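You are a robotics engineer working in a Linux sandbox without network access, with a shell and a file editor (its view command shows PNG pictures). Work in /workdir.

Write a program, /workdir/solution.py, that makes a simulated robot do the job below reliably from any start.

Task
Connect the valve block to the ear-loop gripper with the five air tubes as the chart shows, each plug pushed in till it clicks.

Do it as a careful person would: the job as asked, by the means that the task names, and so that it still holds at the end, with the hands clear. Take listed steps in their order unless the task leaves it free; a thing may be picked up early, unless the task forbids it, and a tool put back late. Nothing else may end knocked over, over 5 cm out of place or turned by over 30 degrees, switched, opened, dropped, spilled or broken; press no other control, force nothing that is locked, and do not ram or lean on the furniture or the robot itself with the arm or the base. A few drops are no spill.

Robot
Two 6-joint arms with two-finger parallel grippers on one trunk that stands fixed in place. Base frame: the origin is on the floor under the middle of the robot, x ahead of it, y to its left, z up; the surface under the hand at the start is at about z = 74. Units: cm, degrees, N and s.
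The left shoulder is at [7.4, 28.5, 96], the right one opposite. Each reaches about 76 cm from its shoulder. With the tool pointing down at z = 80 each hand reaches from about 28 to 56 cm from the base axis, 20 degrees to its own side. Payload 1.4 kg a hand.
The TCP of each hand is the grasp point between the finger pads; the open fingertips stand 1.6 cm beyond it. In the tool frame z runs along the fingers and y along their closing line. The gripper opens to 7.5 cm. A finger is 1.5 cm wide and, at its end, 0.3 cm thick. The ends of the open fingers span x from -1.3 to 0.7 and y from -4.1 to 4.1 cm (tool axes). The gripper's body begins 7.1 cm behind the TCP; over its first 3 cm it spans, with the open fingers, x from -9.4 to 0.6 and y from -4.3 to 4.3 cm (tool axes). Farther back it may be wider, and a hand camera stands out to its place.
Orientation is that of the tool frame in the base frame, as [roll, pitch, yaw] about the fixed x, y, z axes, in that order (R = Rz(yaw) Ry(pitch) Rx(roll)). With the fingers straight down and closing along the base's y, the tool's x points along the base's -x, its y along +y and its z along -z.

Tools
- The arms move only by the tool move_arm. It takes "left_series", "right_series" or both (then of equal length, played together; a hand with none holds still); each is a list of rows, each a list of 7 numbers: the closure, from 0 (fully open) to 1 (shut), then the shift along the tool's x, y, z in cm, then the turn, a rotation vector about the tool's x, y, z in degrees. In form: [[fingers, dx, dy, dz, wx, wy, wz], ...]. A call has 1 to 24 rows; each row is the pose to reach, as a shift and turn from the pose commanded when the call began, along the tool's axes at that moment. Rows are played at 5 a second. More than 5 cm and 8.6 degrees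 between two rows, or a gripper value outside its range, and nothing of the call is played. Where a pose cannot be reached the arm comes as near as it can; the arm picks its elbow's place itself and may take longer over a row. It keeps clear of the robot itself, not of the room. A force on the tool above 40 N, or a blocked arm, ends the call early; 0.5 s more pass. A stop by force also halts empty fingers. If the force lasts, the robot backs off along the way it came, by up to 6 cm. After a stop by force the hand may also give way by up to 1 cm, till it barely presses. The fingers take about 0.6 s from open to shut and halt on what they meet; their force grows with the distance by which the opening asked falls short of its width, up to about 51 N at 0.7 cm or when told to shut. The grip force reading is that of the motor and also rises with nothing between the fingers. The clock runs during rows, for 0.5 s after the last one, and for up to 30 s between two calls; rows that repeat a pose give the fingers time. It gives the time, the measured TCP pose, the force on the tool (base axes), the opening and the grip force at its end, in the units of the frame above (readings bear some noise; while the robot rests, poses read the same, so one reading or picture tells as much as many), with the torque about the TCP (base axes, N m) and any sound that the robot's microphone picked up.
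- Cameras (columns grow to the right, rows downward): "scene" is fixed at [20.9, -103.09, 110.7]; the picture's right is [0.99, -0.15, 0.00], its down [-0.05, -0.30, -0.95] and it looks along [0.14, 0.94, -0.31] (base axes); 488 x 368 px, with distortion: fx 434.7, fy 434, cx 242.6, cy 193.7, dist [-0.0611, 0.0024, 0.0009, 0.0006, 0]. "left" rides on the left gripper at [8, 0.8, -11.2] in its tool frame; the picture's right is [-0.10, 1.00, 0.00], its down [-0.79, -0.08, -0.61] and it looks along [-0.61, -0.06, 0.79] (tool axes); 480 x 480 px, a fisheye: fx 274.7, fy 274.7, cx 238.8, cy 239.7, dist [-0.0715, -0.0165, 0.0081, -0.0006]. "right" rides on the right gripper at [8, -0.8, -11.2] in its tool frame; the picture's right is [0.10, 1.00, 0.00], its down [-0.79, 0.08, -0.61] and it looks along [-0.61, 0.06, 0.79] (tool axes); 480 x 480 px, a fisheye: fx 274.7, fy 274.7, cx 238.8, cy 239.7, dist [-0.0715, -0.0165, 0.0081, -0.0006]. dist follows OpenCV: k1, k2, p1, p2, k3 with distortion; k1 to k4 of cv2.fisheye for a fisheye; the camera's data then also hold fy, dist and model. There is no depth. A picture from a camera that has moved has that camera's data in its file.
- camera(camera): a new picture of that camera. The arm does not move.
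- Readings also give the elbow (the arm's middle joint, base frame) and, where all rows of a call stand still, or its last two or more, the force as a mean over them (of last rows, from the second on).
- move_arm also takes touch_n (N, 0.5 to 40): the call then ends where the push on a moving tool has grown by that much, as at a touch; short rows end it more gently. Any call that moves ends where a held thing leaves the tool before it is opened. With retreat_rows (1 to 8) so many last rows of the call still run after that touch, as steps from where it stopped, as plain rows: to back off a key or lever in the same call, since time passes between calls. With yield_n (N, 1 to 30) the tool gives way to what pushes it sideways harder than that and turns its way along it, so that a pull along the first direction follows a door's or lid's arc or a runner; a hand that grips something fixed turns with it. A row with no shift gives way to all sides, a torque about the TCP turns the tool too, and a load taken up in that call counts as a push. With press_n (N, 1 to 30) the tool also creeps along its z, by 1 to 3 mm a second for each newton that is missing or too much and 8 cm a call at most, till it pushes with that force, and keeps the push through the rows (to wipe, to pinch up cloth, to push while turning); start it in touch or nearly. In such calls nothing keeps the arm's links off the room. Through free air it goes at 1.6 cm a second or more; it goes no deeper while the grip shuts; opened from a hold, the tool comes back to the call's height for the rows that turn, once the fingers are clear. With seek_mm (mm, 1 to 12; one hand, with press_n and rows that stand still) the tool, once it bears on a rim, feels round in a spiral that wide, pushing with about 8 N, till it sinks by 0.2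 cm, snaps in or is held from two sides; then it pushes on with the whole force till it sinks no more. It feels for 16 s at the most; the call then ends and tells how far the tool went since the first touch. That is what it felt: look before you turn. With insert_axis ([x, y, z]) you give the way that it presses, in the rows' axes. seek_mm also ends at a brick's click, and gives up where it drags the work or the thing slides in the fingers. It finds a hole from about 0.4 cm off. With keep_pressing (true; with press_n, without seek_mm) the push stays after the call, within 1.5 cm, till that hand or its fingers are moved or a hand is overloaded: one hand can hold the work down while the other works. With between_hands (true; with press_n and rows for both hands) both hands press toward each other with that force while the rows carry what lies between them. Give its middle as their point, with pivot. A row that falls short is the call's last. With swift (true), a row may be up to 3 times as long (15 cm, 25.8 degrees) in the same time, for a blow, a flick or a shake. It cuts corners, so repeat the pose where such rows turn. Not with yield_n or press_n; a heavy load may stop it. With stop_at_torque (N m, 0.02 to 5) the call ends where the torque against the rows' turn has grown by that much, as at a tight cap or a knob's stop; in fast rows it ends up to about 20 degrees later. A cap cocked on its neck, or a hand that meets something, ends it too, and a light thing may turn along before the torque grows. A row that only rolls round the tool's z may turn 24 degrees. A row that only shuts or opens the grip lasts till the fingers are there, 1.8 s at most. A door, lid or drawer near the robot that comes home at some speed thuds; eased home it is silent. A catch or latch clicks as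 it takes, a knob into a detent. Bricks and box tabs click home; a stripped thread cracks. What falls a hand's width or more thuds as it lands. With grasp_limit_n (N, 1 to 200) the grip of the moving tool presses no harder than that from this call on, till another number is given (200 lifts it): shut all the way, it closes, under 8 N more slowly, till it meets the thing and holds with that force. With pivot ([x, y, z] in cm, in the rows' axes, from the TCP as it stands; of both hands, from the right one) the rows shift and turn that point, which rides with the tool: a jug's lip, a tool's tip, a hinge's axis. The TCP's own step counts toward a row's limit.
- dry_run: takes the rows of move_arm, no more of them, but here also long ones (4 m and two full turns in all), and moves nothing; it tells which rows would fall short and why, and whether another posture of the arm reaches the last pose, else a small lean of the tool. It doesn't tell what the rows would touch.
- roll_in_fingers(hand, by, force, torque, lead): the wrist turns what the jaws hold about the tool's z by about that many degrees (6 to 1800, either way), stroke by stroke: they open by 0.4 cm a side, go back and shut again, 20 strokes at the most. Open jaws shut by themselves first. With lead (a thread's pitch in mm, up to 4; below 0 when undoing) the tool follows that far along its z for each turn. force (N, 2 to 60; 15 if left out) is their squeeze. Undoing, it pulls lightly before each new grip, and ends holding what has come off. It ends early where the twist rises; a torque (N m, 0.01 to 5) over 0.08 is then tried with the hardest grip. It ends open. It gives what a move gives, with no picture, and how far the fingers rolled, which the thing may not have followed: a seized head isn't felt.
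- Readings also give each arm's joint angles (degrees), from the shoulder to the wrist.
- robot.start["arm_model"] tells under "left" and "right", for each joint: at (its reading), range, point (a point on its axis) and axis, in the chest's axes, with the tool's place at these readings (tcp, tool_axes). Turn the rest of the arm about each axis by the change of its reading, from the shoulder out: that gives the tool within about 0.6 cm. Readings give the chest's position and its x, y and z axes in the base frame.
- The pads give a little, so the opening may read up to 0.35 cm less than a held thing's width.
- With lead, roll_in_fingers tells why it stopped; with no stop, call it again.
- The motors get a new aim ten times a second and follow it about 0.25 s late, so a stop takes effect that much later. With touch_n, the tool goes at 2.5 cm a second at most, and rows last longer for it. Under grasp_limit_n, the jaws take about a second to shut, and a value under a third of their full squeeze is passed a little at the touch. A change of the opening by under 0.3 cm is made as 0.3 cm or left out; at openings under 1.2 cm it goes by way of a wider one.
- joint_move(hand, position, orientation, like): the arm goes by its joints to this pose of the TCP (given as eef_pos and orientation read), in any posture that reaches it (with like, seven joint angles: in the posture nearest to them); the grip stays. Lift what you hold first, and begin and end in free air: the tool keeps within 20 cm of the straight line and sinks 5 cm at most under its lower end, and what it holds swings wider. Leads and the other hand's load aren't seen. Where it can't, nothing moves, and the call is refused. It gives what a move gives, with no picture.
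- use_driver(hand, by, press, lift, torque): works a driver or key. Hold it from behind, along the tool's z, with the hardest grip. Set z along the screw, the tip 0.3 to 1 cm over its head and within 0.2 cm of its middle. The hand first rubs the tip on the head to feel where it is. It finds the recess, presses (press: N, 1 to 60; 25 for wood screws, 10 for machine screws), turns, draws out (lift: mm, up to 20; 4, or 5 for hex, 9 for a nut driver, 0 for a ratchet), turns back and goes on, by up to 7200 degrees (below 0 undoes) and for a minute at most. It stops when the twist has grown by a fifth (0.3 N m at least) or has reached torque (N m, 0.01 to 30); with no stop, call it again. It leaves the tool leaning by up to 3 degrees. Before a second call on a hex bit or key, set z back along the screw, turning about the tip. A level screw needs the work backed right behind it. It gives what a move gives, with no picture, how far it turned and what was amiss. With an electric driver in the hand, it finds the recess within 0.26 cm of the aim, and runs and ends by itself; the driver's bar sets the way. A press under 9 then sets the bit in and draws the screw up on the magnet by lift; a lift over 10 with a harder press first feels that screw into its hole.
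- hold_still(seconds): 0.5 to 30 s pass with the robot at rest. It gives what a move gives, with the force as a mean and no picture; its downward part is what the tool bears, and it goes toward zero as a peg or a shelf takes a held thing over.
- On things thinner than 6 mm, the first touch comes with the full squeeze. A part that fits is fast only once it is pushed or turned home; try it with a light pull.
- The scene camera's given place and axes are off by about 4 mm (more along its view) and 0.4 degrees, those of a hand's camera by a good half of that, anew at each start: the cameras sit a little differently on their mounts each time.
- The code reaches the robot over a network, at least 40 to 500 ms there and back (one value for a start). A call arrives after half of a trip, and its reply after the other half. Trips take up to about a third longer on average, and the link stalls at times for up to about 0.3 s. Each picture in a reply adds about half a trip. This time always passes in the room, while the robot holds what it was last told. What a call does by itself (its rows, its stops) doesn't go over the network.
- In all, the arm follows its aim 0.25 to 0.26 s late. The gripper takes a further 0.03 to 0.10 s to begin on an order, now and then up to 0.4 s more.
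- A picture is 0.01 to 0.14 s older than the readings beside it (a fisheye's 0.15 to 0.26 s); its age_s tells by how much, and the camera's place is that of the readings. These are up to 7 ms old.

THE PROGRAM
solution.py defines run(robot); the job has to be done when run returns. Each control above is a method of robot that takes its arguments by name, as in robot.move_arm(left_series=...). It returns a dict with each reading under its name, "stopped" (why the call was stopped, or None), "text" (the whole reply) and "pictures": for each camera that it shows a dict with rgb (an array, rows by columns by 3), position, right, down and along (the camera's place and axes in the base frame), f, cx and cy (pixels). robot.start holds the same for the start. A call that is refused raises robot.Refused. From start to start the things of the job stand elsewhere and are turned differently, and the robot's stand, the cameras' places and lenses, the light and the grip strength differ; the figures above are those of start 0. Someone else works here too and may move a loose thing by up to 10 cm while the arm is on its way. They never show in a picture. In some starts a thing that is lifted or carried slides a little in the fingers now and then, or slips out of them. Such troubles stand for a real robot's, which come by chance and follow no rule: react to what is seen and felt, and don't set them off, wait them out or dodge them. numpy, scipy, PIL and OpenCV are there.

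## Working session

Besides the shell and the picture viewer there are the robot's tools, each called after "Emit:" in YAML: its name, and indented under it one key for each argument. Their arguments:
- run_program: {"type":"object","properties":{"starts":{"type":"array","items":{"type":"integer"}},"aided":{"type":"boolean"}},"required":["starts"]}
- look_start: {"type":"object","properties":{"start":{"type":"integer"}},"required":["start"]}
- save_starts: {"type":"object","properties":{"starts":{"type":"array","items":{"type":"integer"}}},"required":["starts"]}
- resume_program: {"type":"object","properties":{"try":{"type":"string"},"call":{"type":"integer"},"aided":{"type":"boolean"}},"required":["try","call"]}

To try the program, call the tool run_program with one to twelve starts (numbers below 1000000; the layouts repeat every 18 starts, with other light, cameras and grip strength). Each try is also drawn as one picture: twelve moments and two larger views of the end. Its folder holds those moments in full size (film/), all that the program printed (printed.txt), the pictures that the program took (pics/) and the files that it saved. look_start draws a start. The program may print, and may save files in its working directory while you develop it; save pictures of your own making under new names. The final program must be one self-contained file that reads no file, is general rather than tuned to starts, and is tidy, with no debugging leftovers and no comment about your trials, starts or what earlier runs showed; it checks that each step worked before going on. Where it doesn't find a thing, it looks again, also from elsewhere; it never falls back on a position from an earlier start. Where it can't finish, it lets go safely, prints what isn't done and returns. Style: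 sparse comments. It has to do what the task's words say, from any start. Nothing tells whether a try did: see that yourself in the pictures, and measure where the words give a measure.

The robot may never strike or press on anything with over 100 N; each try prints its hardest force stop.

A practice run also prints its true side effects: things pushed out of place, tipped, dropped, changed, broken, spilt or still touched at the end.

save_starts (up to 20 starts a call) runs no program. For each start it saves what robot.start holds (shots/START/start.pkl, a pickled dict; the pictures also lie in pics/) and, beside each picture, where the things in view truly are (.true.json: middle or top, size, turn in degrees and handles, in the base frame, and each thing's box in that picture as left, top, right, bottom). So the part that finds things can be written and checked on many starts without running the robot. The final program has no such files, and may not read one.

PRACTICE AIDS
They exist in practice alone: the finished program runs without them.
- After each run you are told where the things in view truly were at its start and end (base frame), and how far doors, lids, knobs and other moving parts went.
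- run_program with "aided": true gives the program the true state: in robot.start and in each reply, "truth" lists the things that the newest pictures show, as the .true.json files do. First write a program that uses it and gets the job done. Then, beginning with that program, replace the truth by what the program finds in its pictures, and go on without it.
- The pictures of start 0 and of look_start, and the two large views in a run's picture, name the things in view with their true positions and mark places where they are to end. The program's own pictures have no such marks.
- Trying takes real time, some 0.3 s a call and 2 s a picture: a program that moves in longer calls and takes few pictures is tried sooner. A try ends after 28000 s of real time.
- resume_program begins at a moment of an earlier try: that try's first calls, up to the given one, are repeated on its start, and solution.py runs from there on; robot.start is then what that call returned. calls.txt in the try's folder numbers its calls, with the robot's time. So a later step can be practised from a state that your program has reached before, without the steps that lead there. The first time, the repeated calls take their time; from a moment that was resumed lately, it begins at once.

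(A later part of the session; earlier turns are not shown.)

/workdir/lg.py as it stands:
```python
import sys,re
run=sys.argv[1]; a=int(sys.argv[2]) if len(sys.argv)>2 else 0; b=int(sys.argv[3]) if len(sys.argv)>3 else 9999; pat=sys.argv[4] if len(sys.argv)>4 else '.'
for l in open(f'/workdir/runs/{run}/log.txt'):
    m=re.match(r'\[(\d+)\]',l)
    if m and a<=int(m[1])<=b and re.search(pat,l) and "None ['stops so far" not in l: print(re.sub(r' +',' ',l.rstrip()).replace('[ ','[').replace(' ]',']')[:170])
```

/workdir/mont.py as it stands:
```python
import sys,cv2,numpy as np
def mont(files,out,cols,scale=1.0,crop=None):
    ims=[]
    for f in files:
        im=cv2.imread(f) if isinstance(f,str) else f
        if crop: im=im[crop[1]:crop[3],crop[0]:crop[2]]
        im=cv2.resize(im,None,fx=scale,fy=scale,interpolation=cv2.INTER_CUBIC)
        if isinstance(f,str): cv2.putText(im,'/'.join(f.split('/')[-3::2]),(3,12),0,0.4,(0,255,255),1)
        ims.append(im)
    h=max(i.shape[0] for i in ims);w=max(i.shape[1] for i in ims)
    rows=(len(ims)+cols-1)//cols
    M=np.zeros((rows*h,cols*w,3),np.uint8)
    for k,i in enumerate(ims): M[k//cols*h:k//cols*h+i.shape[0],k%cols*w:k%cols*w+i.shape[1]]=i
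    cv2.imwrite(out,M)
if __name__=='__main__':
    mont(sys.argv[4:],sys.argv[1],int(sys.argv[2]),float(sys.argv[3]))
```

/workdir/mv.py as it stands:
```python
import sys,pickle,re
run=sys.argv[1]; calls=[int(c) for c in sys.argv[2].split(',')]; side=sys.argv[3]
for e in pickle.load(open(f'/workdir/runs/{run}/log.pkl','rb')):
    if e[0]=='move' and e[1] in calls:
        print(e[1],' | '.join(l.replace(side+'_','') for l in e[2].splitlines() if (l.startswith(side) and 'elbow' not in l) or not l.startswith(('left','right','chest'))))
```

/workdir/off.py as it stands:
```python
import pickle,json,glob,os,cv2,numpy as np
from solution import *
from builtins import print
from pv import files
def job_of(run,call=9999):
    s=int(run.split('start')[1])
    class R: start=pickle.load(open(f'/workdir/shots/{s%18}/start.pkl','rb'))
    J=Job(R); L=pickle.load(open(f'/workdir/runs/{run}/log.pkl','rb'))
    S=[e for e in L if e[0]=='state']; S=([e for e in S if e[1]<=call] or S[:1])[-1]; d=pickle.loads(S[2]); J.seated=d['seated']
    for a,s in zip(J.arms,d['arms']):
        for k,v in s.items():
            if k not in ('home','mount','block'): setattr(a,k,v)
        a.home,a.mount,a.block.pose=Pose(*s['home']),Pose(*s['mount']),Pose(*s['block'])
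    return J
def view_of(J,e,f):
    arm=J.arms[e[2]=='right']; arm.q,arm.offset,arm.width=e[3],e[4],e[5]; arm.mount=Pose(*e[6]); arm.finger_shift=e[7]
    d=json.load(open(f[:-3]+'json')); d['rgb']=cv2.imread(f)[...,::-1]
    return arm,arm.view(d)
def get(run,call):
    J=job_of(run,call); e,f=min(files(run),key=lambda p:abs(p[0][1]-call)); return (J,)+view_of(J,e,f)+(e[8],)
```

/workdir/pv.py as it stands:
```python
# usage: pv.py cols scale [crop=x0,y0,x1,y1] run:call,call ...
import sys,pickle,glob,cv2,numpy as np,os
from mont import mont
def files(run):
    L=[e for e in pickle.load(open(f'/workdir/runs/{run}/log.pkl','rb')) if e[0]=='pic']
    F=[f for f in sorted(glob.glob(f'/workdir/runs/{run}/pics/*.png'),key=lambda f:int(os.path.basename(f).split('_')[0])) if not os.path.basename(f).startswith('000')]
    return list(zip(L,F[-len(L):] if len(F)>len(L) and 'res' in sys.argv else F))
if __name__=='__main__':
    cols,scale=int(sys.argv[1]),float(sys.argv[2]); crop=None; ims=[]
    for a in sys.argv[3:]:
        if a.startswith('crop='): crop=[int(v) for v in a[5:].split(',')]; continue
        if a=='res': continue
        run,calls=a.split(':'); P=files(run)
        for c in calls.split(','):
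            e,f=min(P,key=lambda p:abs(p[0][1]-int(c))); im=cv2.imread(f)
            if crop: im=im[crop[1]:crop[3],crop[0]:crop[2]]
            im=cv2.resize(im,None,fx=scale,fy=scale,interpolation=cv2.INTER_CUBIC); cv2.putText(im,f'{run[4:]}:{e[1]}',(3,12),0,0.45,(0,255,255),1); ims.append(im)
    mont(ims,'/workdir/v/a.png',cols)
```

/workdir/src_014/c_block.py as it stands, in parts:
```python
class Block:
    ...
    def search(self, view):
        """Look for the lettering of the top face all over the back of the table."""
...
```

Emit:
run_program:
  starts: [9,12,16,15]
  aided: true

```text
start 9: the program ran to its end; ended at 591 s after 374 calls; force stops 1, the hardest at 46 N; side effects: none; picture: runs/015_start9/film.png
truly, at the start (base frame, cm): blue air tube middle [25.6, -4.1, 74.3]; blue plug middle [28.5, 24.6, 74.7], turned -6.0 degrees; blue plug middle [22.7, -32.7, 74.7], turned -6.0 degrees; red air tube middle [32.4, -10.0, 74.3]; red plug middle [32.8, 18.8, 74.7], turned -1.0 degrees; red plug middle [32.1, -38.7, 74.7], turned -1.0 degrees; yellow air tube middle [19.3, -12.5, 74.3]; yellow plug middle [18.1, 16.3, 74.7], turned 2.0 degrees; yellow plug middle [20.4, -41.3, 74.7], turned 2.0 degrees; green air tube middle [37.6, -8.7, 74.3]; green plug middle [39.1, 20.0, 74.7], turned -3.0 degrees; green plug middle [36.1, -37.5, 74.7], turned -3.0 degrees; black air tube middle [33.6, -22.0, 74.3]; black plug middle [33.9, 6.8, 74.7], turned 0.0 degrees; black plug middle [33.4, -50.8, 74.7], turned 0.0 degrees; tube chart middle [65.5, -11.6, 87.3], turned -92.0 degrees
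truly, at the end (base frame, cm): blue air tube middle [35.9, -11.1, 78.2]; blue plug middle [44.5, 8.9, 78.7], turned 29.0 degrees; blue plug middle [20.3, -34.1, 74.8], turned 143.0 degrees; red air tube middle [40.5, -8.5, 79.5]; red plug middle [44.5, 4.7, 78.7], turned 1.0 degrees; red plug middle [44.5, -18.1, 78.7], turned 179.0 degrees; yellow air tube middle [22.6, -13.1, 74.3]; yellow plug middle [18.0, 14.2, 74.8], turned 12.0 degrees; yellow plug middle [14.8, -38.1, 74.8], turned -40.0 degrees; green air tube middle [38.6, -19.1, 78.1]; green plug middle [44.5, -3.7, 78.7], turned 29.0 degrees; green plug middle [37.5, -45.1, 74.8], turned 172.0 degrees; black air tube middle [40.8, -28.2, 77.1]; black plug middle [44.5, -7.9, 78.7], turned 29.0 degrees; black plug middle [33.1, -53.8, 74.8], turned 143.0 degrees
[19] Trying again: the fingers missed the red tube
[88] Trying again: the fingers missed the yellow tube
[98] Trying again: the fingers missed the yellow tube
[108] Trying again: the fingers missed the yellow tube
[118] Trying again: the fingers missed the yellow tube
[128] Trying again: the fingers missed the yellow tube
[138] Trying again: the fingers missed the yellow tube
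[158] Trying again: the fingers missed the yellow tube
[168] Trying again: the fingers missed the yellow tube
[180] Trying again: the fingers missed the blue tube
[192] Trying again: the fingers missed the blue tube
[204] Trying again: the fingers missed the blue tube
[350] Trying again: the fingers missed the yellow tube
[360] Trying again: a move was stopped: stopped in row 5 (right hand): the force on the tool passed its limit at 46 N (the readings are from after the stop); the commanded pose is now the measured one
[372] Trying again: the fingers missed the yellow tube
[374] SUM seated 5 t=590.5 real=1075

start 12: the program ran to its end; ended at 735 s after 544 calls; force stops 2, the hardest at 40 N; side effects: none; picture: runs/015_start12/film.png
truly, at the start (base frame, cm): blue air tube middle [23.3, -4.8, 74.3]; blue plug middle [23.7, 24.0, 74.7], turned -1.0 degrees; blue plug middle [23.0, -33.5, 74.7], turned -1.0 degrees; red air tube middle [28.9, 5.4, 74.3]; red plug middle [27.5, 34.1, 74.7], turned 3.0 degrees; red plug middle [30.6, -23.4, 74.7], turned 3.0 degrees; yellow air tube middle [18.1, 1.9, 74.3]; yellow plug middle [19.5, 30.7, 74.7], turned -3.0 degrees; yellow plug middle [16.8, -26.8, 74.7], turned -3.0 degrees; green air tube middle [34.1, 1.5, 74.3]; green plug middle [31.7, 30.2, 74.7], turned 5.0 degrees; green plug middle [36.5, -27.2, 74.7], turned 5.0 degrees; black air tube middle [31.5, -12.2, 74.4]; black plug middle [22.5, 14.7, 74.7], turned 26.0 degrees; black plug middle [36.4, -40.5, 74.7], turned 9.0 degrees; tube chart middle [68.2, 0.1, 87.3], turned -100.0 degrees
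truly, at the end (base frame, cm): blue air tube middle [39.0, 2.4, 79.7]; blue plug middle [44.5, 18.9, 78.7], turned 32.0 degrees; blue plug middle [44.5, -12.3, 78.7], turned -179.0 degrees; red air tube middle [41.2, -0.1, 80.5]; red plug middle [44.5, 14.7, 78.7], turned 29.0 degrees; red plug middle [44.5, -8.1, 78.7], turned -160.0 degrees; yellow air tube middle [26.7, -0.2, 76.7]; yellow plug middle [44.5, 10.5, 79.0], turned 24.0 degrees; green air tube middle [34.6, -8.0, 77.5]; green plug middle [44.5, 6.3, 78.7], turned 31.0 degrees; green plug middle [34.1, -30.4, 74.8], turned -148.0 degrees; black air tube middle [41.4, 3.1, 79.0]; black plug middle [44.5, 2.1, 78.7], turned 38.0 degrees; black plug middle [24.6, -12.2, 74.9], turned 132.0 degrees; tube chart middle [68.2, 0.1, 87.3], turned -100.0 degrees
[218] Trying again: the red plug does not click
[352] Trying again: the blue plug does not click
[417] Trying again: the fingers missed the black tube
[430] Trying again: the fingers missed the black tube
[441] Trying again: a move was stopped: stopped in row 5 (right hand): the force on the tool passed its limit at 40 N (the readings are from after the stop); the commanded pose is now the measured one
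[452] Trying again: a move was stopped: stopped in row 5 (right hand): the force on the tool passed its limit at 40 N (the readings are from after the stop); the commanded pose is now the measured one
[514] Trying again: the black plug does not find its port
[544] SUM seated 7 t=734.8 real=2084

start 16: the program ran to its end; ended at 735 s after 563 calls; force stops 3, the hardest at 40 N; side effects: none; picture: runs/015_start16/film.png
truly, at the start (base frame, cm): blue air tube middle [23.6, -10.5, 74.4]; blue plug middle [24.4, 17.9, 74.7], turned 4.0 degrees; blue plug middle [20.7, -38.5, 74.7], turned 9.0 degrees; red air tube middle [31.5, -20.0, 74.3]; red plug middle [31.5, 8.9, 74.7], turned 0.0 degrees; red plug middle [31.5, -48.7, 74.7], turned 0.0 degrees; yellow air tube middle [24.2, -28.1, 74.3]; yellow plug middle [19.3, 0.1, 74.7], turned 5.0 degrees; yellow plug middle [29.3, -56.2, 74.7], turned 2.0 degrees; green air tube middle [38.2, -12.2, 74.3]; green plug middle [38.3, 16.6, 74.7], turned 0.0 degrees; green plug middle [38.2, -41.0, 74.7], turned 0.0 degrees; black air tube middle [26.4, -21.4, 74.4]; black plug middle [26.9, 7.3, 74.7], turned -1.0 degrees; black plug middle [25.3, -49.9, 74.7], turned 7.0 degrees; tube chart middle [65.6, -16.3, 87.3], turned -88.0 degrees
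truly, at the end (base frame, cm): blue air tube middle [40.1, -12.3, 80.0]; blue plug middle [44.5, 3.9, 78.7], turned 34.0 degrees; blue plug middle [44.5, -27.3, 78.7], turned 152.0 degrees; red air tube middle [39.4, -16.0, 80.2]; red plug middle [44.5, -0.3, 78.8], turned 28.0 degrees; red plug middle [44.5, -23.0, 79.4], turned 118.0 degrees; yellow air tube middle [39.4, -19.5, 80.9]; yellow plug middle [44.5, -4.5, 78.7], turned 28.0 degrees; yellow plug middle [44.5, -35.7, 78.7], turned 91.0 degrees; green air tube middle [38.9, -23.1, 77.2]; green plug middle [44.5, -8.7, 78.7], turned 29.0 degrees; green plug middle [34.3, -47.8, 74.8], turned -33.0 degrees; black air tube middle [43.3, -27.2, 80.3]; black plug middle [44.5, -12.9, 78.7], turned 32.0 degrees; black plug middle [44.5, -31.5, 78.7], turned 120.0 degrees; tube chart middle [65.6, -16.3, 87.3], turned -88.0 degrees
[227] Trying again: a move was stopped: stopped in row 2 (right hand): the force on the tool passed its limit at 40 N (the readings are from after the stop); the commanded pose is now the measured one
[278] Trying again: the right hand fell short by 7.6 cm
[279] Trying again: a move was stopped: stopped in row 2 (right hand): the force on the tool passed its limit at 40 N (the readings are from after the stop); the commanded pose is now the measured one
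[299] Trying again: the fingers missed the red tube
[324] Trying again: the right hand fell short by 4.7 cm
[325] Trying again: the right hand fell short by 3.8 cm
[376] Trying again: the fingers do not get round the black plug
[388] Trying again: a move was stopped: stopped in row 7 (right hand): the force on the tool passed its limit at 40 N (the readings are from after the stop); the commanded pose is now the measured one
[456] Trying again: the black plug does not find its port
[480] Trying again: the fingers do not get round the black plug
[563] SUM seated 8 t=735.0 real=1759

start 15: the program ran to its end; ended at 527 s after 318 calls; force stops 1, the hardest at 40 N; side effects: none; picture: runs/015_start15/film.png
truly, at the start (base frame, cm): blue air tube middle [34.4, -20.6, 74.3]; blue plug middle [32.7, 8.1, 74.7], turned 3.0 degrees; blue plug middle [36.1, -49.4, 74.7], turned 3.0 degrees; red air tube middle [46.0, -7.0, 74.5]; red plug middle [47.8, 21.6, 74.7], turned 3.0 degrees; red plug middle [40.3, -35.1, 74.7], turned 166.0 degrees; yellow air tube middle [29.4, -13.5, 74.3]; yellow plug middle [29.8, 15.3, 74.7], turned -1.0 degrees; yellow plug middle [29.1, -42.3, 74.7], turned -1.0 degrees; green air tube middle [49.0, -13.2, 74.4]; green plug middle [43.9, 14.5, 74.7], turned 22.0 degrees; green plug middle [50.0, -41.8, 74.7], turned 6.0 degrees; black air tube middle [43.3, -19.4, 74.3]; black plug middle [37.8, 8.5, 74.7], turned 9.0 degrees; black plug middle [48.0, -47.4, 74.7], turned 3.0 degrees
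truly, at the end (base frame, cm): blue air tube middle [49.0, -6.9, 80.3]; blue plug middle [54.5, 8.9, 78.7], turned 28.0 degrees; blue plug middle [54.5, -22.3, 78.7], turned 121.0 degrees; red air tube middle [49.1, -8.4, 79.6]; red plug middle [54.5, 4.7, 78.7], turned 0.0 degrees; red plug middle [54.5, -18.1, 78.7], turned 178.0 degrees; yellow air tube middle [49.5, -14.8, 80.3]; yellow plug middle [54.5, 0.5, 78.7], turned 28.0 degrees; yellow plug middle [54.5, -30.7, 78.7], turned 120.0 degrees; green air tube middle [50.6, -17.5, 80.7]; green plug middle [54.5, -3.7, 78.7], turned 27.0 degrees; green plug middle [54.5, -34.9, 78.7], turned 1.0 degrees; black air tube middle [49.1, -12.7, 81.9]; black plug middle [54.5, -7.9, 78.7], turned 29.0 degrees; black plug middle [54.5, -26.5, 78.7], turned 2.0 degrees
[318] SUM seated 10 t=525.6 real=1257
```

```bash
cd /workdir; for s in 9 12 16; do echo "--- $s"; python3 lg.py 015_start$s 0 9999 'drag|pinched' | cut -c1-75 | tr '\n' ';' | sed 's/;\[[0-9]*\] pinched/ →/g' | tr ';' '\n'; done
```

```text
--- 9
[14] drag red [30.42 1.11] 76 [-4.84 1.19] left (0, 18, 0) → 1 0.0 [0.34 0.05 0.19]
[26] drag red [31.71 10.69] 96 [-4.95 -0.5] left (0, 18, 0) → 3 0.24 [0.13 0.21 -0.29]
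[83] drag yellow [17.52 6.32] 93 [9. 0.] left (135, 35.0, -24) → 4 0.0 [-0.28 0.19 -0.3]
[93] drag yellow [17.64 6.35] 93 [9. 0.] left (135, 35.0, -24) → 4 0.0 [-0.26 0.17 -0.21]
[103] drag yellow [17.56 6.8] 95 [9. 0.] left (135, 35.0, -24) → 4 0.0 [-0.39 0.16 -0.25]
[113] drag yellow [17.64 6.42] 93 [9. 0.] left (135, 35.0, -24) → 4 0.0 [-0.6 0.13 -0.16]
[123] drag yellow [17.56 6.88] 95 [9. 0.] left (135, 35.0, -24) → 3 0.0 [-0.45 -0.1 -0.33]
[133] drag yellow [17.55 7.07] 95 [9. 0.] left (135, 35.0, -24) → 3 0.0 [-0.38 -0.21 -0.36]
[143] drag yellow [19.5 -12.86] 96 [9. 0.] right (30, 35.0, 0) → 2 0.2 [-0.84 0.59 0.63]
[153] drag yellow [18.18 8.87] 109 [9. 0.] left (135, 35.0, -24) → 4 0.0 [-0.5 -0.43 -0.39]
[163] drag yellow [18.13 9.49] 111 [9. 0.] left (45, 18, 12) → 3 0.0 [-0.27 -0.15 -0.27]
[175] drag blue [22.62 19.89] 68 [-4.39 1.75] left (150, 35.0, 0) → 2 1.38 [-0.69 -0.22 -0.08]
[187] drag blue [22.7 19.71] 63 [-4.21 2.14] left (150, 35.0, 0) → 2 0.0 [-0.8 -0.32 0.52]
[199] drag blue [22.43 20.17] 79 [-4.7 0.87] left (135, 35.0, 0) → 2 0.0 [-0.88 -0.23 0.91]
[309] drag green [36.17 -37.48] 53 [4.17 -3.19] right (0, 18, 0) → 1 0.16 [0.08 -0.1 -0.15]
[345] drag yellow [23.45 -29.34] 76 [-4.53 1.09] right (150, 35.0, 0) → 2 0.0 [-0.83 -0.51 0.5]
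[357] drag blue [24.95 -30.04] 59 [4.15 -2.48] right (15, 0, 0)
[367] drag yellow [22.94 -29.43] 75 [-4.65 1.24] right (135, 35.0, 0) → 2 0.04 [-0.94 -0.5 0.52]
--- 12
[14] drag blue [24.4 17.53] 90 [4.76 0.02] left (0, 18, 0) → 3 0.2 [-0.31 0.41 -0.28]
[229] drag red [36.74 -24.37] -159 [-1.58 4.18] right (-15, -18, 0) → 0 0.15 [0.33 -0.18 -0.09]
[241] drag red [36.26 -20.54] -164 [-1.3 4.61] right (0, -18, 0) → 0 0.26 [-0.05 0.16 0.12]
[253] drag red [31.89 -10.54] 140 [-3.47 -4.17] right (0, 0, 0) → 2 0.2 [0.01 -0.04 -0.08]
[411] drag black [34.4 -14.37] 75 [-4.35 1.2] right (15, 18, 0) → 3 1.45 [-0.28 0.08 -0.13]
[424] drag black [34.35 -14.22] 76 [-4.43 1.14] right (15, 18, 0) → 2 1.45 [0.09 -0.21 -0.14]
[437] drag black [34.65 -13.97] 83 [-4.54 0.59] right (0, 18, 0)
[448] drag black [34.55 -14.32] 82 [-4.47 0.61] right (0, 18, 0)
[525] drag green [30.82 -19.57] 104 [4.68 1.2] right (0, -18, 0) → 3 0.24 [-0.01 -0.3 -0.09]
[537] drag black [31.52 -10.21] 54 [-4.26 3.11] right (180, 18, 0) → 1 0.27 [-0.35 -0.18 -0.14]
--- 16
[14] drag blue [25.04 11.5] 98 [-4.9 -0.71] left (15, 18, 12) → 3 0.25 [-0.55 0.54 -0.39]
[248] drag red [37. -17.85] 103 [-8.21 -5.] right (0, -18, 0) → 1 0.21 [-0.11 -0.03 -0.2]
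[270] drag red [35.6 -20.26] 178 [-6.11 -5.] right (0, 0, 12) → 2 0.17 [-0.23 -0.2 -0.37]
[294] drag red [36.89 -19.75] -169 [-8.05 -5.] right (45, -18, 0) → 0 0.0 [0.28 -0.42 0.02]
[316] drag red [35.3 -20.07] -170 [-5.66 -5.] right (0, 0, 12) → 5 0.17 [-0.39 -0.07 -0.46]
```

```bash
cd /workdir; for s in 9 12 16 15; do echo "--- $s"; python3 lg.py 015_start$s 0 9999 '==|Trying|lay |regrip|SUM|drag|rock|pop|thud' | sed -e 's/ t=.*//' -e 's/ at \[/ [/' -e 's/\] drag \([a-z]*\).*/] drag \1/' -e 's/lay .*/lay/' -e 's/Trying again: /!/' | cut -c1-48 | tr '\n' ';' ; echo; done
```

```text
--- 9
[12] == black left [32.08 6.53] 90.0;[14] drag red;[19] !the fingers missed the red tube;[24] == black left [32.93 6.71] 86.0;[26] drag red;[36] == black left [32.85 6.74] 88.0;[59] == green left [37.64 19.42] 82.0;[83] == yellow left [16.83 16.21] 90.0;[83] drag yellow;[88] !the fingers missed the yellow tube;[93] == yellow left [16.95 16.33] 90.0;[93] drag yellow;[98] !the fingers missed the yellow tube;[103] == yellow left [16.88 16.39] 90.0;[103] drag yellow;[108] !the fingers missed the yellow tube;[113] == yellow left [16.95 16.38] 90.0;[113] drag yellow;[118] !the fingers missed the yellow tube;[123] == yellow left [16.9 16.3] 90.0;[123] drag yellow;[128] !the fingers missed the yellow tube;[133] == yellow left [16.89 16.38] 90.0;[133] drag yellow;[138] !the fingers missed the yellow tube;[143] == yellow left [16.9 16.38] 90.0;[143] drag yellow;[153] == yellow left [16.64 15.47] 100.0;[153] drag yellow;[158] !the fingers missed the yellow tube;[163] == yellow left [16.75 15.57] 100.0;[163] drag yellow;[168] !the fingers missed the yellow tube;[173] == red left [22.58 17.09] 76.0;[175] drag blue;[180] !the fingers missed the blue tube;[185] == red left [22.55 16.89] 74.0;[187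] drag blue;[192] !the fingers missed the blue tube;[197] == red left [22.66 17.01] 78.0;[199] drag blue;[204] !the fingers missed the blue tube;[209] == red left [22.66 16.95] 78.0;[235] rock 7;[247] rock 7;[253] regrip 60 0.5373181487026047;[267] == blue left [20.49 23.07] 100.0;[277] lay;[284] == blue left [25.85 23.93] 86.0;[307] == red right [31.17 -41.] 266.0;[309] drag green;[320] == red right [31.59 -41.5] 264.0;[343] == blue right [24.41 -32.48] 240.0;[345] drag yellow;[350] !the fingers missed the yellow tube;[355] == blue right [23.01 -33.33] 240.0;[357] drag blue;[360] !a move was stopped: stopped in row 5 (rig;[365] == blue right [22.95 -33.3] 240.0;[367] drag yellow;[372] !the fingers missed the yellow tube;[374] SUM seated 5;
--- 12
[12] == black left [23.36 14.42] 116.0;[14] drag blue;[24] == black left [23.18 14.09] 124.0;[47] == green left [32.63 29.65] 92.0;[70] == yellow left [20.47 30.42] 86.0;[78] lay;[85] == yellow left [23.89 36.73] 90.0;[105] regrip 60 0.2;[119] == red left [28.49 33.74] 92.0;[135] rock -8;[149] regrip 60 0.3212059638427536;[162] == blue left [28.1 22.92] 82.0;[185] == red right [29.01 -25.99] 276.0;[201] rock 7;[207] regrip 60 0.6204510372085673;[218] !the red plug does not click;[220] lay;[227] == red right [34.1 -25.35] 200.0;[229] drag red;[239] == red right [32.34 -21.08] 184.0;[241] drag red;[251] == red right [31.11 -18.01] 198.0;[253] drag red;[263] == red right [28.43 -22.52] 200.0;[271] lay;[278] == red right [31.24 -26.28] 220.0;[286] lay;[293] == red right [27.31 -27.63] 214.0;[317] == blue right [25.17 -22.71] 272.0;[333] rock -8;[335] rock 7;[341] regrip 60 0.591797324368583;[352] !the blue plug does not click;[354] lay;[361] == blue right [29.65 -22.67] 228.0;[369] lay;[376] == blue right [23.62 -20.22] 232.0;[395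] regrip 60 0.5344286919215373;[409] == black right [33.71 -17.05] 256.0;[411] drag black;[417] !the fingers missed the black tube;[422] == black right [33.74 -17.04] 258.0;[424] drag black;[430] !the fingers missed the black tube;[435] == black right [34.21 -16.98] 262.0;[437] drag black;[441] !a move was stopped: stopped in row 5 (rig;[446] == black right [34. -17.02] 260.0;[448] drag black;[452] !a move was stopped: stopped in row 5 (rig;[457] == black right [33.97 -17.04] 262.0;[508] rock 7;[514] !the black plug does not find its port;[516] lay;[523] == black right [29.2 -16.32] 252.0;[525] drag green;[535] == black right [29.07 -15.84] 244.0;[537] drag black;[544] SUM seated 7;
--- 16
[12] == black left [26.66 7.68] 88.0;[14] drag blue;[24] == black left [26.95 7.7] 90.0;[47] == green left [38.16 16.51] 86.0;[63] rock -8;[75] rock -8;[96] == yellow left [19.15 0.37] 94.0;[104] lay;[111] == yellow left [26.8 13.53] 88.0;[134] == red left [31.35 9.02] 86.0;[157] == blue left [18.94 14.96] 110.0;[165] lay;[172] == blue left [23.88 16.93] 98.0;[195] == red right [30.82 -45.07] 250.0;[211] rock -8;[221] rock -8;[225] regrip 60 0.6145383497009452;[227] !a move was stopped: stopped in row 2 (rig;[229] lay;[248] == red right at None None;[248] drag red;[270] == red right at None None;[270] drag red;[278] !the right hand fell short by 7.6 cm;[279] !a move was stopped: stopped in row 2 (rig;[294] == red right at None None;[294] drag red;[299] !the fingers missed the red tube;[316] == red right at None None;[316] drag red;[324] !the right hand fell short by 4.7 cm;[325] !the right hand fell short by 3.8 cm;[328] == blue right [21.26 -37.53] 232.0;[361] == black right [21.49 -55.72] 254.0;[376] !the fingers do not get round the black pl;[381] == black right [21.18 -56.12] 252.0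;[388] !a move was stopped: stopped in row 7 (rig;[393] == black right [21.25 -56.06] 252.0;[430] rock 7;[456] !the black plug does not find its port;[458] lay;[465] == black right [23.47 -41.33] 280.0;[480] !the fingers do not get round the black pl;[485] == black right [23.69 -45.51] 280.0;[501] rock -8;[511] rock -8;[528] regrip 60 0.31886752739473456;[543] == yellow right [28.25 -46.94] 290.0;[563] SUM seated 8;
--- 15
[12] == black left [38.7 8.67] 98.0;[20] lay;[27] == black left [35.76 15.84] 92.0;[50] == green left [44.94 14.57] 116.0;[58] lay;[65] == green left [38.61 20.59] 88.0;[99] == yellow left [30.59 15.63] 88.0;[122] == red left [49.58 21.8] 88.0;[143] rock -8;[152] == blue left [34.35 8.44] 92.0;[175] == red right [40.48 -35.87] 264.0;[198] == blue right [36.7 -35.53] 258.0;[222] == black right [45.31 -41.81] 280.0;[245] == yellow right [30.37 -39.78] 254.0;[264] regrip 60 0.3357559276146018;[277] == green right [48.75 -39.71] 270.0;[288] lay;[295] == green right [43.25 -39.95] 264.0;[318] SUM seated 10;
```

```bash
cd /workdir; f(){ python3 lg.py $1 $2 $3 'glide -|width|tip|aim|rock|push|regrip|Try|!!' | sed -e 's/ held \[[^]]*\] [0-9.]*//' -e 's/ m [0-9]*//' -e 's/glide -0.5 .* err/g/' | awk '!/tip \[[^ ]* [^ ]* (0\.[3-9]|[1-9])/' | cut -c1-84; echo; }; f 015_start12 186 218; f 015_start12 318 352; f 015_start16 196 230; f 015_start9 212 262
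```

```text
[191] g [-0.05 0.04] -0.05 true [29.9, -26.3, 74.8] -176.0 90
[192] width 1.26 [-0.05 -0.18 0.05] (0, 35.0, 0)
[199] aim 0.15 0
[200] tip [0.14 0.06 -0.19] w 1.26 true [44.6, -8.1, 80.0] 180.0 0
[201] rock 7
[202] tip [-0.04 0.01 -0.5] w 1.26 true [44.7, -8.1, 79.6] 180.0 7
[203] push 15 of 22 [-0.43 -0.06 0.26]
[204] push 20 of 22 [-0.85 -0.26 -0.38]
[205] push 22 of 22 [-0.88 -0.24 -0.42]
[207] tip [-0.06 -0. -0.78] w 1.26 true [44.7, -8.1, 79.4] -180.0 6
[207] regrip 60 0.6204510372085673
[214] push 15 of 30 [-0.51 0.03 0.16]
[215] push 20 of 30 [-0.77 -0.15 -0.2]
[216] push 25 of 30 [-0.96 -0.23 -0.77]
[217] push 30 of 30 [-1.06 -0.26 -0.91]
[218] Trying again: the red plug does not click

[323] g [-0.07 0.13] 0.1 true [26.2, -22.9, 74.8] -178.0 90
[324] width 1.46 [-0.23 -0.21 -0.09] (0, 35.0, 0)
[331] aim 0.2 0
[332] tip [0.33 0.01 -0.16] w 1.46 true [44.7, -12.3, 80.0] 151.0 1
[333] rock -8
[334] tip [0.36 0.01 -0.19] w 1.46 true [44.4, -12.3, 80.0] 151.0 9
[335] rock 7
[336] tip [0.05 -0.01 -0.56] w 1.46 true [44.8, -12.3, 79.6] 151.0 8
[337] push 15 of 21 [-0.82 -0.13 -0.17]
[338] push 20 of 21 [-1.1 -0.27 -0.72]
[339] push 21 of 21 [-1.11 -0.29 -0.73]
[341] tip [0.04 -0.01 -0.81] w 1.46 true [44.7, -12.3, 79.4] 151.0 7
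[341] regrip 60 0.591797324368583
[348] push 15 of 30 [-0.9 -0.22 -0.26]
[349] push 20 of 30 [-1.22 -0.28 -0.57]
[350] push 25 of 30 [-1.45 -0.35 -1.11]
[351] push 30 of 30 [-1.53 -0.31 -1.25]
[352] Trying again: the blue plug does not click

[201] g [0.05 -0.19] 0.24 true [31.4, -45.0, 74.8] 162.0 90
[202] width 1.41 [-0.05 -0.05 -0.24] (0, 35.0, 0)
[209] aim 0.15 0
[210] tip [0.24 -0.02 -0.34] w 1.41 true [44.5, -23.1, 79.8] 134.0 1
[211] rock -8
[212] tip [0.31 -0.01 -0.68] w 1.41 true [44.3, -23.1, 79.5] 134.0 8
[213] push 14 of 14 [-0.69 -0.01 -0.22]
[215] tip [0.4 -0.01 -0.73] w 1.39 true [44.3, -23.1, 79.4] 133.0 8
[219] aim 0.4 0
[220] tip [0.46 -0.07 -0.22] w 1.39 true [44.7, -23.1, 79.9] 132.0 3
[221] rock -8
[222] tip [0.36 -0. -0.77] w 1.29 true [44.3, -23.1, 79.4] 117.0 7
[223] push 14 of 14 [-0.65 -0.09 -0.2]
[225] tip [0.46 0.01 -0.79] w 1.27 true [44.3, -23.1, 79.4] 118.0 7
[225] regrip 60 0.6145383497009452
[227] !! stopped in row 2 (right hand): the force on the tool passed its limit at 40
[227] Trying again: a move was stopped: stopped in row 2 (right hand): the force on 

[215] g [-0.06 0.11] -0.12 true [24.1, 17.2, 74.7] -5.0 92
[216] width 1.44 [0.01 0.19 0.14] (17, 35.0, 0)
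[223] aim 0.25 0
[224] tip [0.42 -0.06 -0.03] w 1.43 true [45.1, 4.6, 80.1] 29.0 1
[228] aim 0.55 -0.04
[229] tip [0.81 -0.09 -0.03] w 1.43 true [45.4, 4.6, 80.1] 29.0 2
[233] aim -0.1 -0.03
[234] tip [-0.01 0.05 -0.37] w 1.43 true [44.6, 4.8, 79.8] 29.0 4
[235] rock 7
[236] tip [-0.06 0.04 -0.51] w 1.43 true [44.8, 4.7, 79.6] 29.0 10
[237] push 15 of 24 [-0.52 -0.09 0.06]
[238] push 20 of 24 [-0.93 0.04 -0.66]
[239] push 24 of 24 [-1.05 -0.06 -0.79]
[241] tip [-0.11 0.01 -0.68] w 1.43 true [44.7, 4.7, 79.5] 27.0 8
[245] aim 0.05 -0.03
[246] tip [0.08 0.02 -0.22] w 1.43 true [44.7, 4.7, 80.0] 27.0 2
[247] rock 7
[248] tip [-0.04 0. -0.46] w 1.43 true [44.8, 4.7, 79.7] 27.0 10
[249] push 15 of 25 [-0.55 -0.07 -0.12]
[250] push 20 of 25 [-0.99 0.1 -0.87]
[251] push 25 of 25 [-1.13 -0.03 -1.05]
[253] tip [-0.13 0.01 -0.86] w 1.26 true [44.7, 4.7, 79.4] 1.0 6
[253] regrip 60 0.5373181487026047
[260] push 15 of 30 [-0.75 -0.09 -0.78]
[261] !! None ['heard: snap']
[261] push 20 of 30 [-0.96 -0.09 -1.4]
```

```bash
cd /workdir; f(){ python3 lg.py $1 $2 $3 'see|foreign|glide|width|tip|aim|rock|push|regrip|Try|!!' | sed -e 's/ held \[[^]]*\] [0-9.]*//' -e 's/ m [0-9]*//' | awk '!/tip \[[^ ]* [^ ]* (0\.[3-9]|[1-9])/' | cut -c1-104; echo; }; f 015_start16 362 426; f 015_start16 466 481;  f 015_start12 458 492; grep -h "offsets" runs/01[45]*/log.txt | awk '/^\[9\]/' | awk 'NR%4==2||NR%4==0' | sed 's/.*block *\[ *//' | awk '{printf "%s ", $1}'; python3 pv.py 5 1.0 crop=110,40,370,300 015_start16:363,367,371,467,473 015_start12:229,411,459,463,470
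```

```text
[363] see [([21.33, -56.23], 256, 1.0, [3.42, 0.07])] true [21.9, -55.8, 74.8] 165.0 90
[363] foreign 2.7 blue 0
[363] foreign 3.7 blue 0
[365] glide 1.5 [-0.12 -0.19] 0.94 err [-0.45 -0.43] -1.71 true [21.9, -55.8, 74.8] 165.0 90
[367] glide -0.5 [0.14 -0.1] 0.96 err [-0.3 0.09] -0.75 true [21.6, -56.0, 74.8] 164.0 90
[369] glide -0.5 [0.25 0.] 0.96 err [-0.27 -0.51] -0.34 true [21.6, -56.1, 74.8] 163.0 90
[371] glide -0.5 [-0.01 -0.1] 0.97 err [-0.48 -0.09] -0.65 true [21.5, -56.1, 74.8] 163.0 90
[373] glide -0.5 [0.02 0.01] 0.95 err [-0.1 0.42] -0.72 true [21.5, -56.1, 74.8] 163.0 90
[375] glide -0.5 [0.04 0.] 0.94 err [-0.07 0.21] -0.74 true [21.5, -56.2, 74.8] 163.0 90
[376] Trying again: the fingers do not get round the black plug
[383] see [([20.94, -56.66], 252, 1.0, [3.52, -0.31])] true [21.5, -56.2, 74.8] 163.0 90
[383] foreign 2.7 blue 0
[383] foreign 3.7 blue 0
[385] glide 1.5 [-0.18 -0.03] 0.95 err [-0.49 -0.17] -1.65 true [21.5, -56.2, 74.8] 163.0 90
[387] glide -0.5 [-0.02 -0.02] 0.93 err [-0.04 0.37] -0.72 true [21.5, -56.2, 74.8] 163.0 90
[388] !! stopped in row 7 (right hand): the force on the tool passed its limit at 40 N (the readings are
[388] Trying again: a move was stopped: stopped in row 7 (right hand): the force on the tool passed its 
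[395] see [([20.99, -56.52], 252, 1.0, [3.83, -0.13])] true [21.5, -56.2, 74.8] 163.0 90
[395] foreign 2.7 blue 0
[395] foreign 3.7 blue 0
[397] glide 1.5 [-0.02 -0.04] 0.94 err [0.08 -0.4] -1.32 true [21.5, -56.2, 74.8] 163.0 90
[399] glide -0.5 [0.03 -0.01] 0.94 err [-0.11 0.25] -0.55 true [21.5, -56.2, 74.8] 163.0 90
[401] glide -0.5 [-0.02 -0.02] 0.93 err [-0.07 0.39] -0.6 true [21.5, -56.2, 74.8] 162.0 90
[403] glide -0.5 [0.03 -0.03] 0.93 err [0. 0.26] -0.58 true [21.5, -56.2, 74.8] 162.0 90
[405] glide -0.5 [-0.01 0.] 0.95 err [-0. 0.2] -0.44 true [21.5, -56.2, 74.8] 162.0 90
[406] width 1.44 [0.67 -0.39 0.41] (0, 35.0, 0)
[413] aim 0.1 0
[414] tip [0.54 0.03 0.] w 1.43 true [45.3, -31.4, 80.1] 153.0 1
[418] aim -0.05 0.1
[419] tip [-0.04 0.07 -0.11] w 1.43 true [44.7, -31.4, 80.0] 154.0 1
[423] aim 0.05 -0.03
[424] tip [0.58 -0.14 -0.01] w 1.41 true [45.3, -31.6, 80.1] 154.0 0

[467] see [([23.35, -41.33], 282, 0.98, [3.11, -0.04])] true [23.8, -41.2, 75.0] -164.0 67
[467] foreign 2.7 blue 0
[467] foreign 3.7 blue 0
[469] glide 1.5 [0.09 -0.2] 0.91 err [0. -0.34] -1.22 true [23.8, -41.4, 74.9] -168.0 76
[471] glide -0.5 [0.34 -0.1] 0.94 err [0.29 -0.16] 0.17 true [23.7, -41.8, 74.8] -173.0 90
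[473] glide -0.5 [0.84 -0.15] 0.94 err [0.74 -0.17] 0.14 true [23.8, -42.7, 74.8] -173.0 90
[475] glide -0.5 [0.84 0.03] 0.94 err [0.8 -0.09] 0.18 true [24.0, -43.5, 74.8] -175.0 90
[477] glide -0.5 [0.62 -0.05] 0.94 err [0.6 -0.19] 0.19 true [24.1, -44.1, 74.8] -175.0 90
[479] glide -0.5 [0.84 -0.05] 0.95 err [0.73 -0.23] 0.19 true [24.2, -44.8, 74.8] -175.0 90
[480] Trying again: the fingers do not get round the black plug

[459] see [([34.05, -16.87], 262, 1.0, [2.95, -0.12])] true [35.0, -17.2, 74.7] 171.0 91
[459] foreign 2.7 green 98
[459] foreign 3.7 green 98
[461] glide 1.5 [-0.08 -0.11] 0.91 err [-0.18 -0.08] -1.61 true [35.0, -17.2, 74.7] 171.0 91
[463] glide -0.5 [-0.01 0.05] 0.93 err [0.07 -0.26] -0.23 true [35.1, -17.2, 74.8] 171.0 90
[464] width 1.38 [0.42 0.05 0.29] (9, 35.0, 0)
[471] aim 0.2 0
[472] tip [0.53 -0.01 -0.03] w 1.38 true [45.2, -16.5, 80.1] 103.0 1
[476] aim -0.05 0.04
[477] tip [0.24 0.03 -0.04] w 1.38 true [45.0, -16.5, 80.1] 103.0 1
[481] aim -0.25 0.06
[482] tip [-0.04 -0.07 -0.13] w 1.38 true [44.7, -16.6, 80.0] 103.0 0
[486] aim 0.6 0.04
[487] tip [0.86 0.2 -0.03] w 1.36 true [45.6, -16.3, 80.1] 104.0 1
[491] aim 0.55 0.04
[492] tip [0.96 0.2 -0.03] w 1.36 true [45.7, -16.3, 80.1] 105.0 1

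49.79 44. 43.75 55.62 44.81 44.25 54.93 44.69 44.96 45.46 55.89 55.7 45.1 44.73 45. 
```

View /workdir/v/a.png

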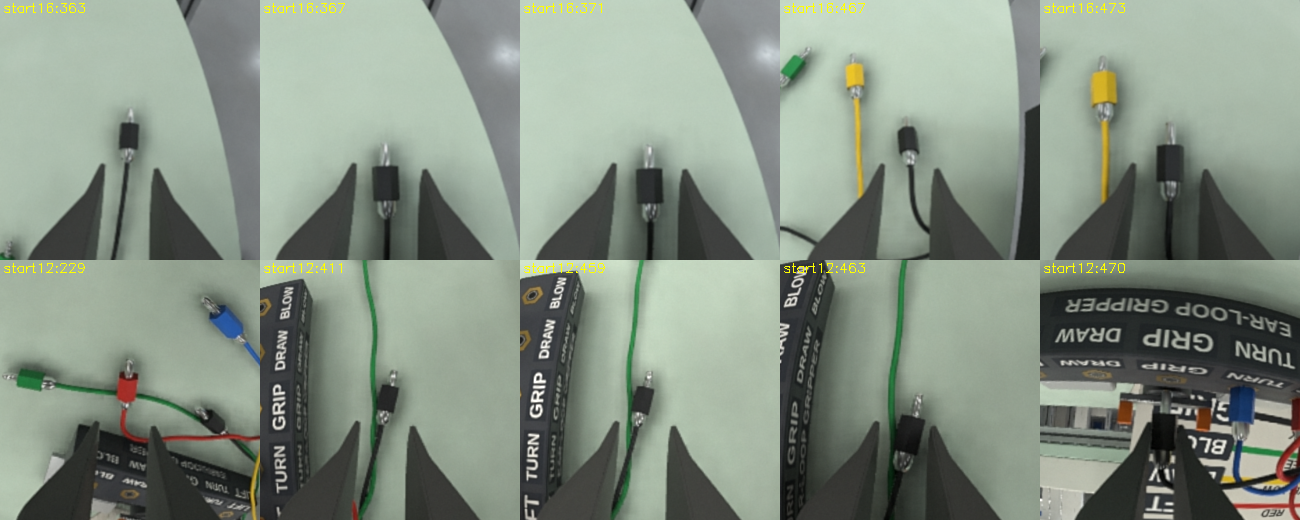

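```bash
cd /workdir; python3 mv.py 015_start16 364,366,388,404 right | cut -c1-230; python3 mv.py 015_start12 441 right | cut -c1-230;  python3 mv.py 015_start9 360 right | cut -c1-230; python3 mv.py 015_start16 226,227 right | cut -c1-230; python3 -c "
from off import *
J=job_of('015_start16'); print(J.arms[1].limits.tolist())"; python3 pv.py 3 0.8 015_start16:360,361,387; ls runs/015_start16/film; python3 lg.py 015_start16 361 394 '=='
```

```text
364 t: 463.6 | eef_pos: [22.25, -55.95, 77.6] | orientation: [-179.0, -34.8, -112.7] | contact_force: [-1.8, 1.7, 1.2] | moment: [-0.07, 0.08, 0.01] | grip_width: 3.67 | grasp_force: 0.0 | joint angles: [-33.1, 27.9, 0.0, 143.3, 0
366 t: 466.2 | eef_pos: [21.65, -55.79, 76.62] | orientation: [180.0, -36.7, -112.5] | contact_force: [-5.3, 3.2, 15.8] | moment: [1.25, -0.86, 0.52] | grip_width: 3.63 | grasp_force: 0.0 | joint angles: [-32.7, 31.3, 0.0, 143.8, 
388 t: 494.0 | eef_pos: [21.43, -55.73, 76.92] | orientation: [-178.2, -37.8, -105.7] | contact_force: [-0.6, 0.0, -0.3] | moment: [0.01, -0.02, 0.0] | grip_width: 3.67 | grasp_force: 0.0 | joint angles: [-33.8, 29.0, 0.0, 151.9, 
404 t: 515.9 | eef_pos: [21.42, -55.76, 76.33] | orientation: [179.5, -34.8, -106.0] | contact_force: [-7.3, 6.1, 23.3] | moment: [2.23, -1.42, 1.04] | grip_width: 3.59 | grasp_force: 0.1 | joint angles: [-34.6, 29.4, 0.0, 148.8, 
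441 t: 590.3 | eef_pos: [35.2, -14.55, 76.17] | orientation: [178.4, -18.7, 84.6] | contact_force: [-0.3, -1.0, 1.2] | moment: [-0.09, -0.04, -0.05] | grip_width: 2.04 | grasp_force: 0.0 | joint angles: [12.2, 27.9, 0.0, 134.4, 10
360 t: 561.5 | eef_pos: [24.35, -29.96, 75.63] | orientation: [-178.3, -0.2, 74.9] | contact_force: [-0.1, -0.6, 0.9] | moment: [0.02, -0.07, -0.01] | grip_width: 2.4 | grasp_force: 0.1 | joint angles: [-13.9, 10.3, 0.0, 155.8, 15
226 t: 305.1 | eef_pos: [43.17, -22.92, 80.52] | orientation: [-179.9, 65.1, -179.4] | contact_force: [-0.5, -0.4, 1.9] | mean force: [-0.05, 0.3, 1.58] | moment: [-0.02, 0.03, 0.03] | grip_width: 2.68 | grasp_force: 0.0 | joint a
227 t: 306.0 | eef_pos: [43.34, -22.89, 79.72] | orientation: [-178.8, 61.9, -178.0] | contact_force: [0.3, 0.0, -0.3] | moment: [-0.03, 0.01, 0.0] | grip_width: 2.68 | grasp_force: 0.0 | joint angles: [15.9, 26.5, 0.0, 154.8, -62
[[-148.0, 173.0], [-88.0, 118.0], [2.0, 175.0], [-88.0, 88.0], [2.0, 178.0], [-118.0, 118.0]]
00_0s.png
01_25s.png
02_64s.png
03_89s.png
04_133s.png
05_167s.png
06_231s.png
07_294s.png
08_408s.png
09_505s.png
10_663s.png
11_735s.png
[361] == black right at [21.49 -55.72] 254.0 t=457.3 real=1101
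[381] == black right at [21.18 -56.12] 252.0 t=482.9 real=1155
[393] == black right at [21.25 -56.06] 252.0 t=499.0 real=1175
```

View /workdir/v/a.png

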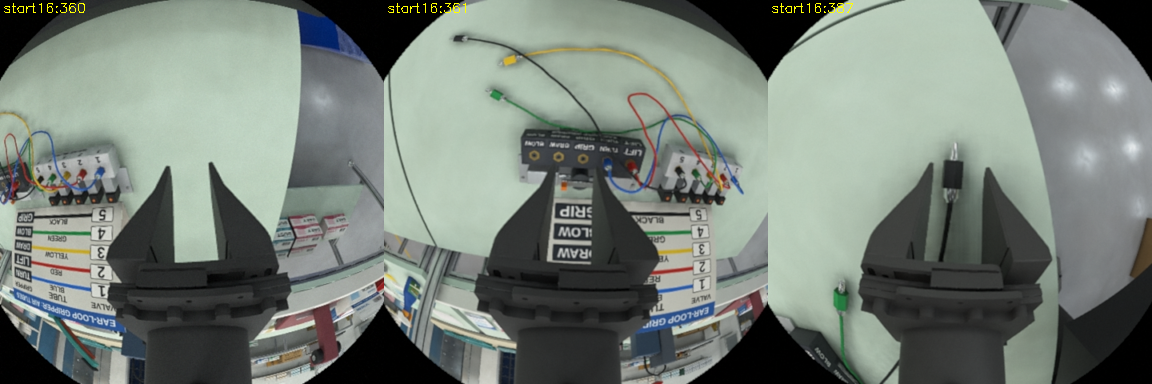

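```bash
cd /workdir; python3 - <<'E'
from off import *
for c in (361,367,393):
    J,arm,v,T=get('015_start16',c); print(c,[(t['name'][:3],t['centre'],t['yaw'],t['tilt']) for t in T if t['name'].endswith('plug') and t['centre'][1]<-38])
E
```

```text
361 [('yel', [28.0, -45.3, 74.8], -164.0, 90), ('gre', [34.2, -47.7, 74.8], -30.0, 90), ('bla', [21.9, -55.8, 74.8], 165.0, 90)]
367 [('yel', [28.2, -45.5, 74.9], -162.0, 71), ('gre', [34.2, -47.7, 74.8], -30.0, 90), ('bla', [21.6, -56.0, 74.8], 164.0, 90)]
393 [('yel', [28.4, -46.2, 74.7], -164.0, 90), ('gre', [34.2, -47.6, 74.8], -30.0, 90), ('bla', [21.5, -56.2, 74.8], 163.0, 90)]
```

```bash
cd /workdir; cat > t11.py <<'E'
import re,glob,numpy as np
R=[]
for f in sorted(glob.glob('runs/01[45]*/log.txt')):
    side=rise=None
    for l in open(f):
        l=re.sub(r' +',' ',l).replace('[ ','[').replace(' ]',']')
        m=re.search(r'== \w+ (\w+)',l)
        if m: side=m[1]; rise=None; got=False
        m=re.search(r'width (\S+) \[(\S+) (\S+) (\S+)\] \((\S+), 35',l)
        if m: rise=float(m[4]); w=float(m[1])
        m=re.search(r'tip \[(\S+) (\S+) (\S+)\].*true \[(\S+), (\S+), (\S+)\] \S+ (\d+)',l)
        if m and rise is not None and not got and float(m[3])<-0.38 and int(m[7])<4:
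            R.append((f[5:16]+side,rise,w,float(m[1]))); got=True
X=np.array([r[1:] for r in R]); keys=[r[0] for r in R]
A=np.c_[np.ones(len(X)),X[:,0],X[:,1]-1.46]; c=np.linalg.lstsq(A,X[:,2],rcond=None)[0]; res=X[:,2]-A@c
print(len(X),c,X[:,2].std(),res.std())
for k in sorted(set(keys)): i=[j for j,q in enumerate(keys) if q==k]; print(k,X[i,0],X[i,2],res[i].round(2))
E
python3 t11.py
```

```text
76 [ 0.00135593 -0.6466046  -0.81263051] 0.14386935006872267 0.08903231042204553
014_start0/left [-0.42 -0.08 -0.32 -0.42 -0.42] [ 0.2  -0.13  0.17  0.2   0.16] [-0.07 -0.18 -0.04 -0.07 -0.11]
014_start0/right [-0.16 -0.27 -0.32] [0.04 0.21 0.24] [-0.06  0.03  0.03]
014_start12left [-0.3  -0.38 -0.36 -0.36 -0.41] [0.25 0.22 0.28 0.32 0.28] [ 0.05 -0.03 -0.01 -0.08  0.01]
014_start12right [-0.18 -0.18] [0.17 0.18] [0.05 0.06]
014_start15left [-0.24 -0.27 -0.08 -0.25 -0.18] [0.2  0.2  0.1  0.23 0.27] [0.02 0.01 0.02 0.04 0.13]
014_start15right [-0.25 -0.28 -0.3 ] [0.37 0.36 0.25] [0.05 0.02 0.03]
014_start16left [-0.27] [0.26] [0.08]
014_start16right [-0.25  0.02 -0.34  0.09 -0.37] [ 0.19 -0.08  0.2  -0.03  0.19] [ 0.03 -0.07 -0.02  0.06 -0.05]
014_start2/left [-0.24 -0.38  0.13 -0.38 -0.35] [ 0.16  0.27 -0.32  0.29  0.26] [-0.04 -0.02 -0.31  0.    0.02]
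014_start2/right [-0.03 -0.13 -0.31 -0.34 -0.35] [0.04 0.05 0.33 0.25 0.4 ] [-0.14 -0.08 -0.03  0.01  0.03]
014_start9/left [-0.26 -0.15 -0.3 ] [0.21 0.28 0.26] [-0.12  0.03  0.02]
014_start9/right [-0.29 -0.34 -0.35 -0.32 -0.44] [0.2  0.16 0.14 0.15 0.2 ] [-0.03 -0.07 -0.11 -0.08 -0.11]
015_start12left [-0.18 -0.4  -0.37 -0.38 -0.39] [0.22 0.23 0.19 0.27 0.22] [ 0.09 -0.03 -0.05  0.02 -0.03]
015_start12right [-0.18] [0.26] [0.12]
015_start15left [-0.14  0.09 -0.22 -0.23 -0.17] [ 0.09 -0.13  0.14  0.7   0.28] [-0.03 -0.11 -0.03  0.4   0.13]
015_start15right [-0.33 -0.25 -0.32 -0.33 -0.32] [0.35 0.25 0.4  0.27 0.37] [ 0.01 -0.07  0.05  0.01  0.01]
015_start16left [ 0.02 -0.29 -0.18 -0.2  -0.23] [0.06 0.23 0.14 0.18 0.21] [0.07 0.04 0.02 0.05 0.06]
015_start16right [-0.12  0.41 -0.23 -0.24] [ 0.05 -0.21  0.41  0.22] [-0.03  0.04  0.11  0.06]
015_start9/left [-0.17 -0.24 -0.24] [0.22 0.34 0.24] [0.09 0.14 0.06]
015_start9/right [-0.4] [0.3] [-0.11]
```

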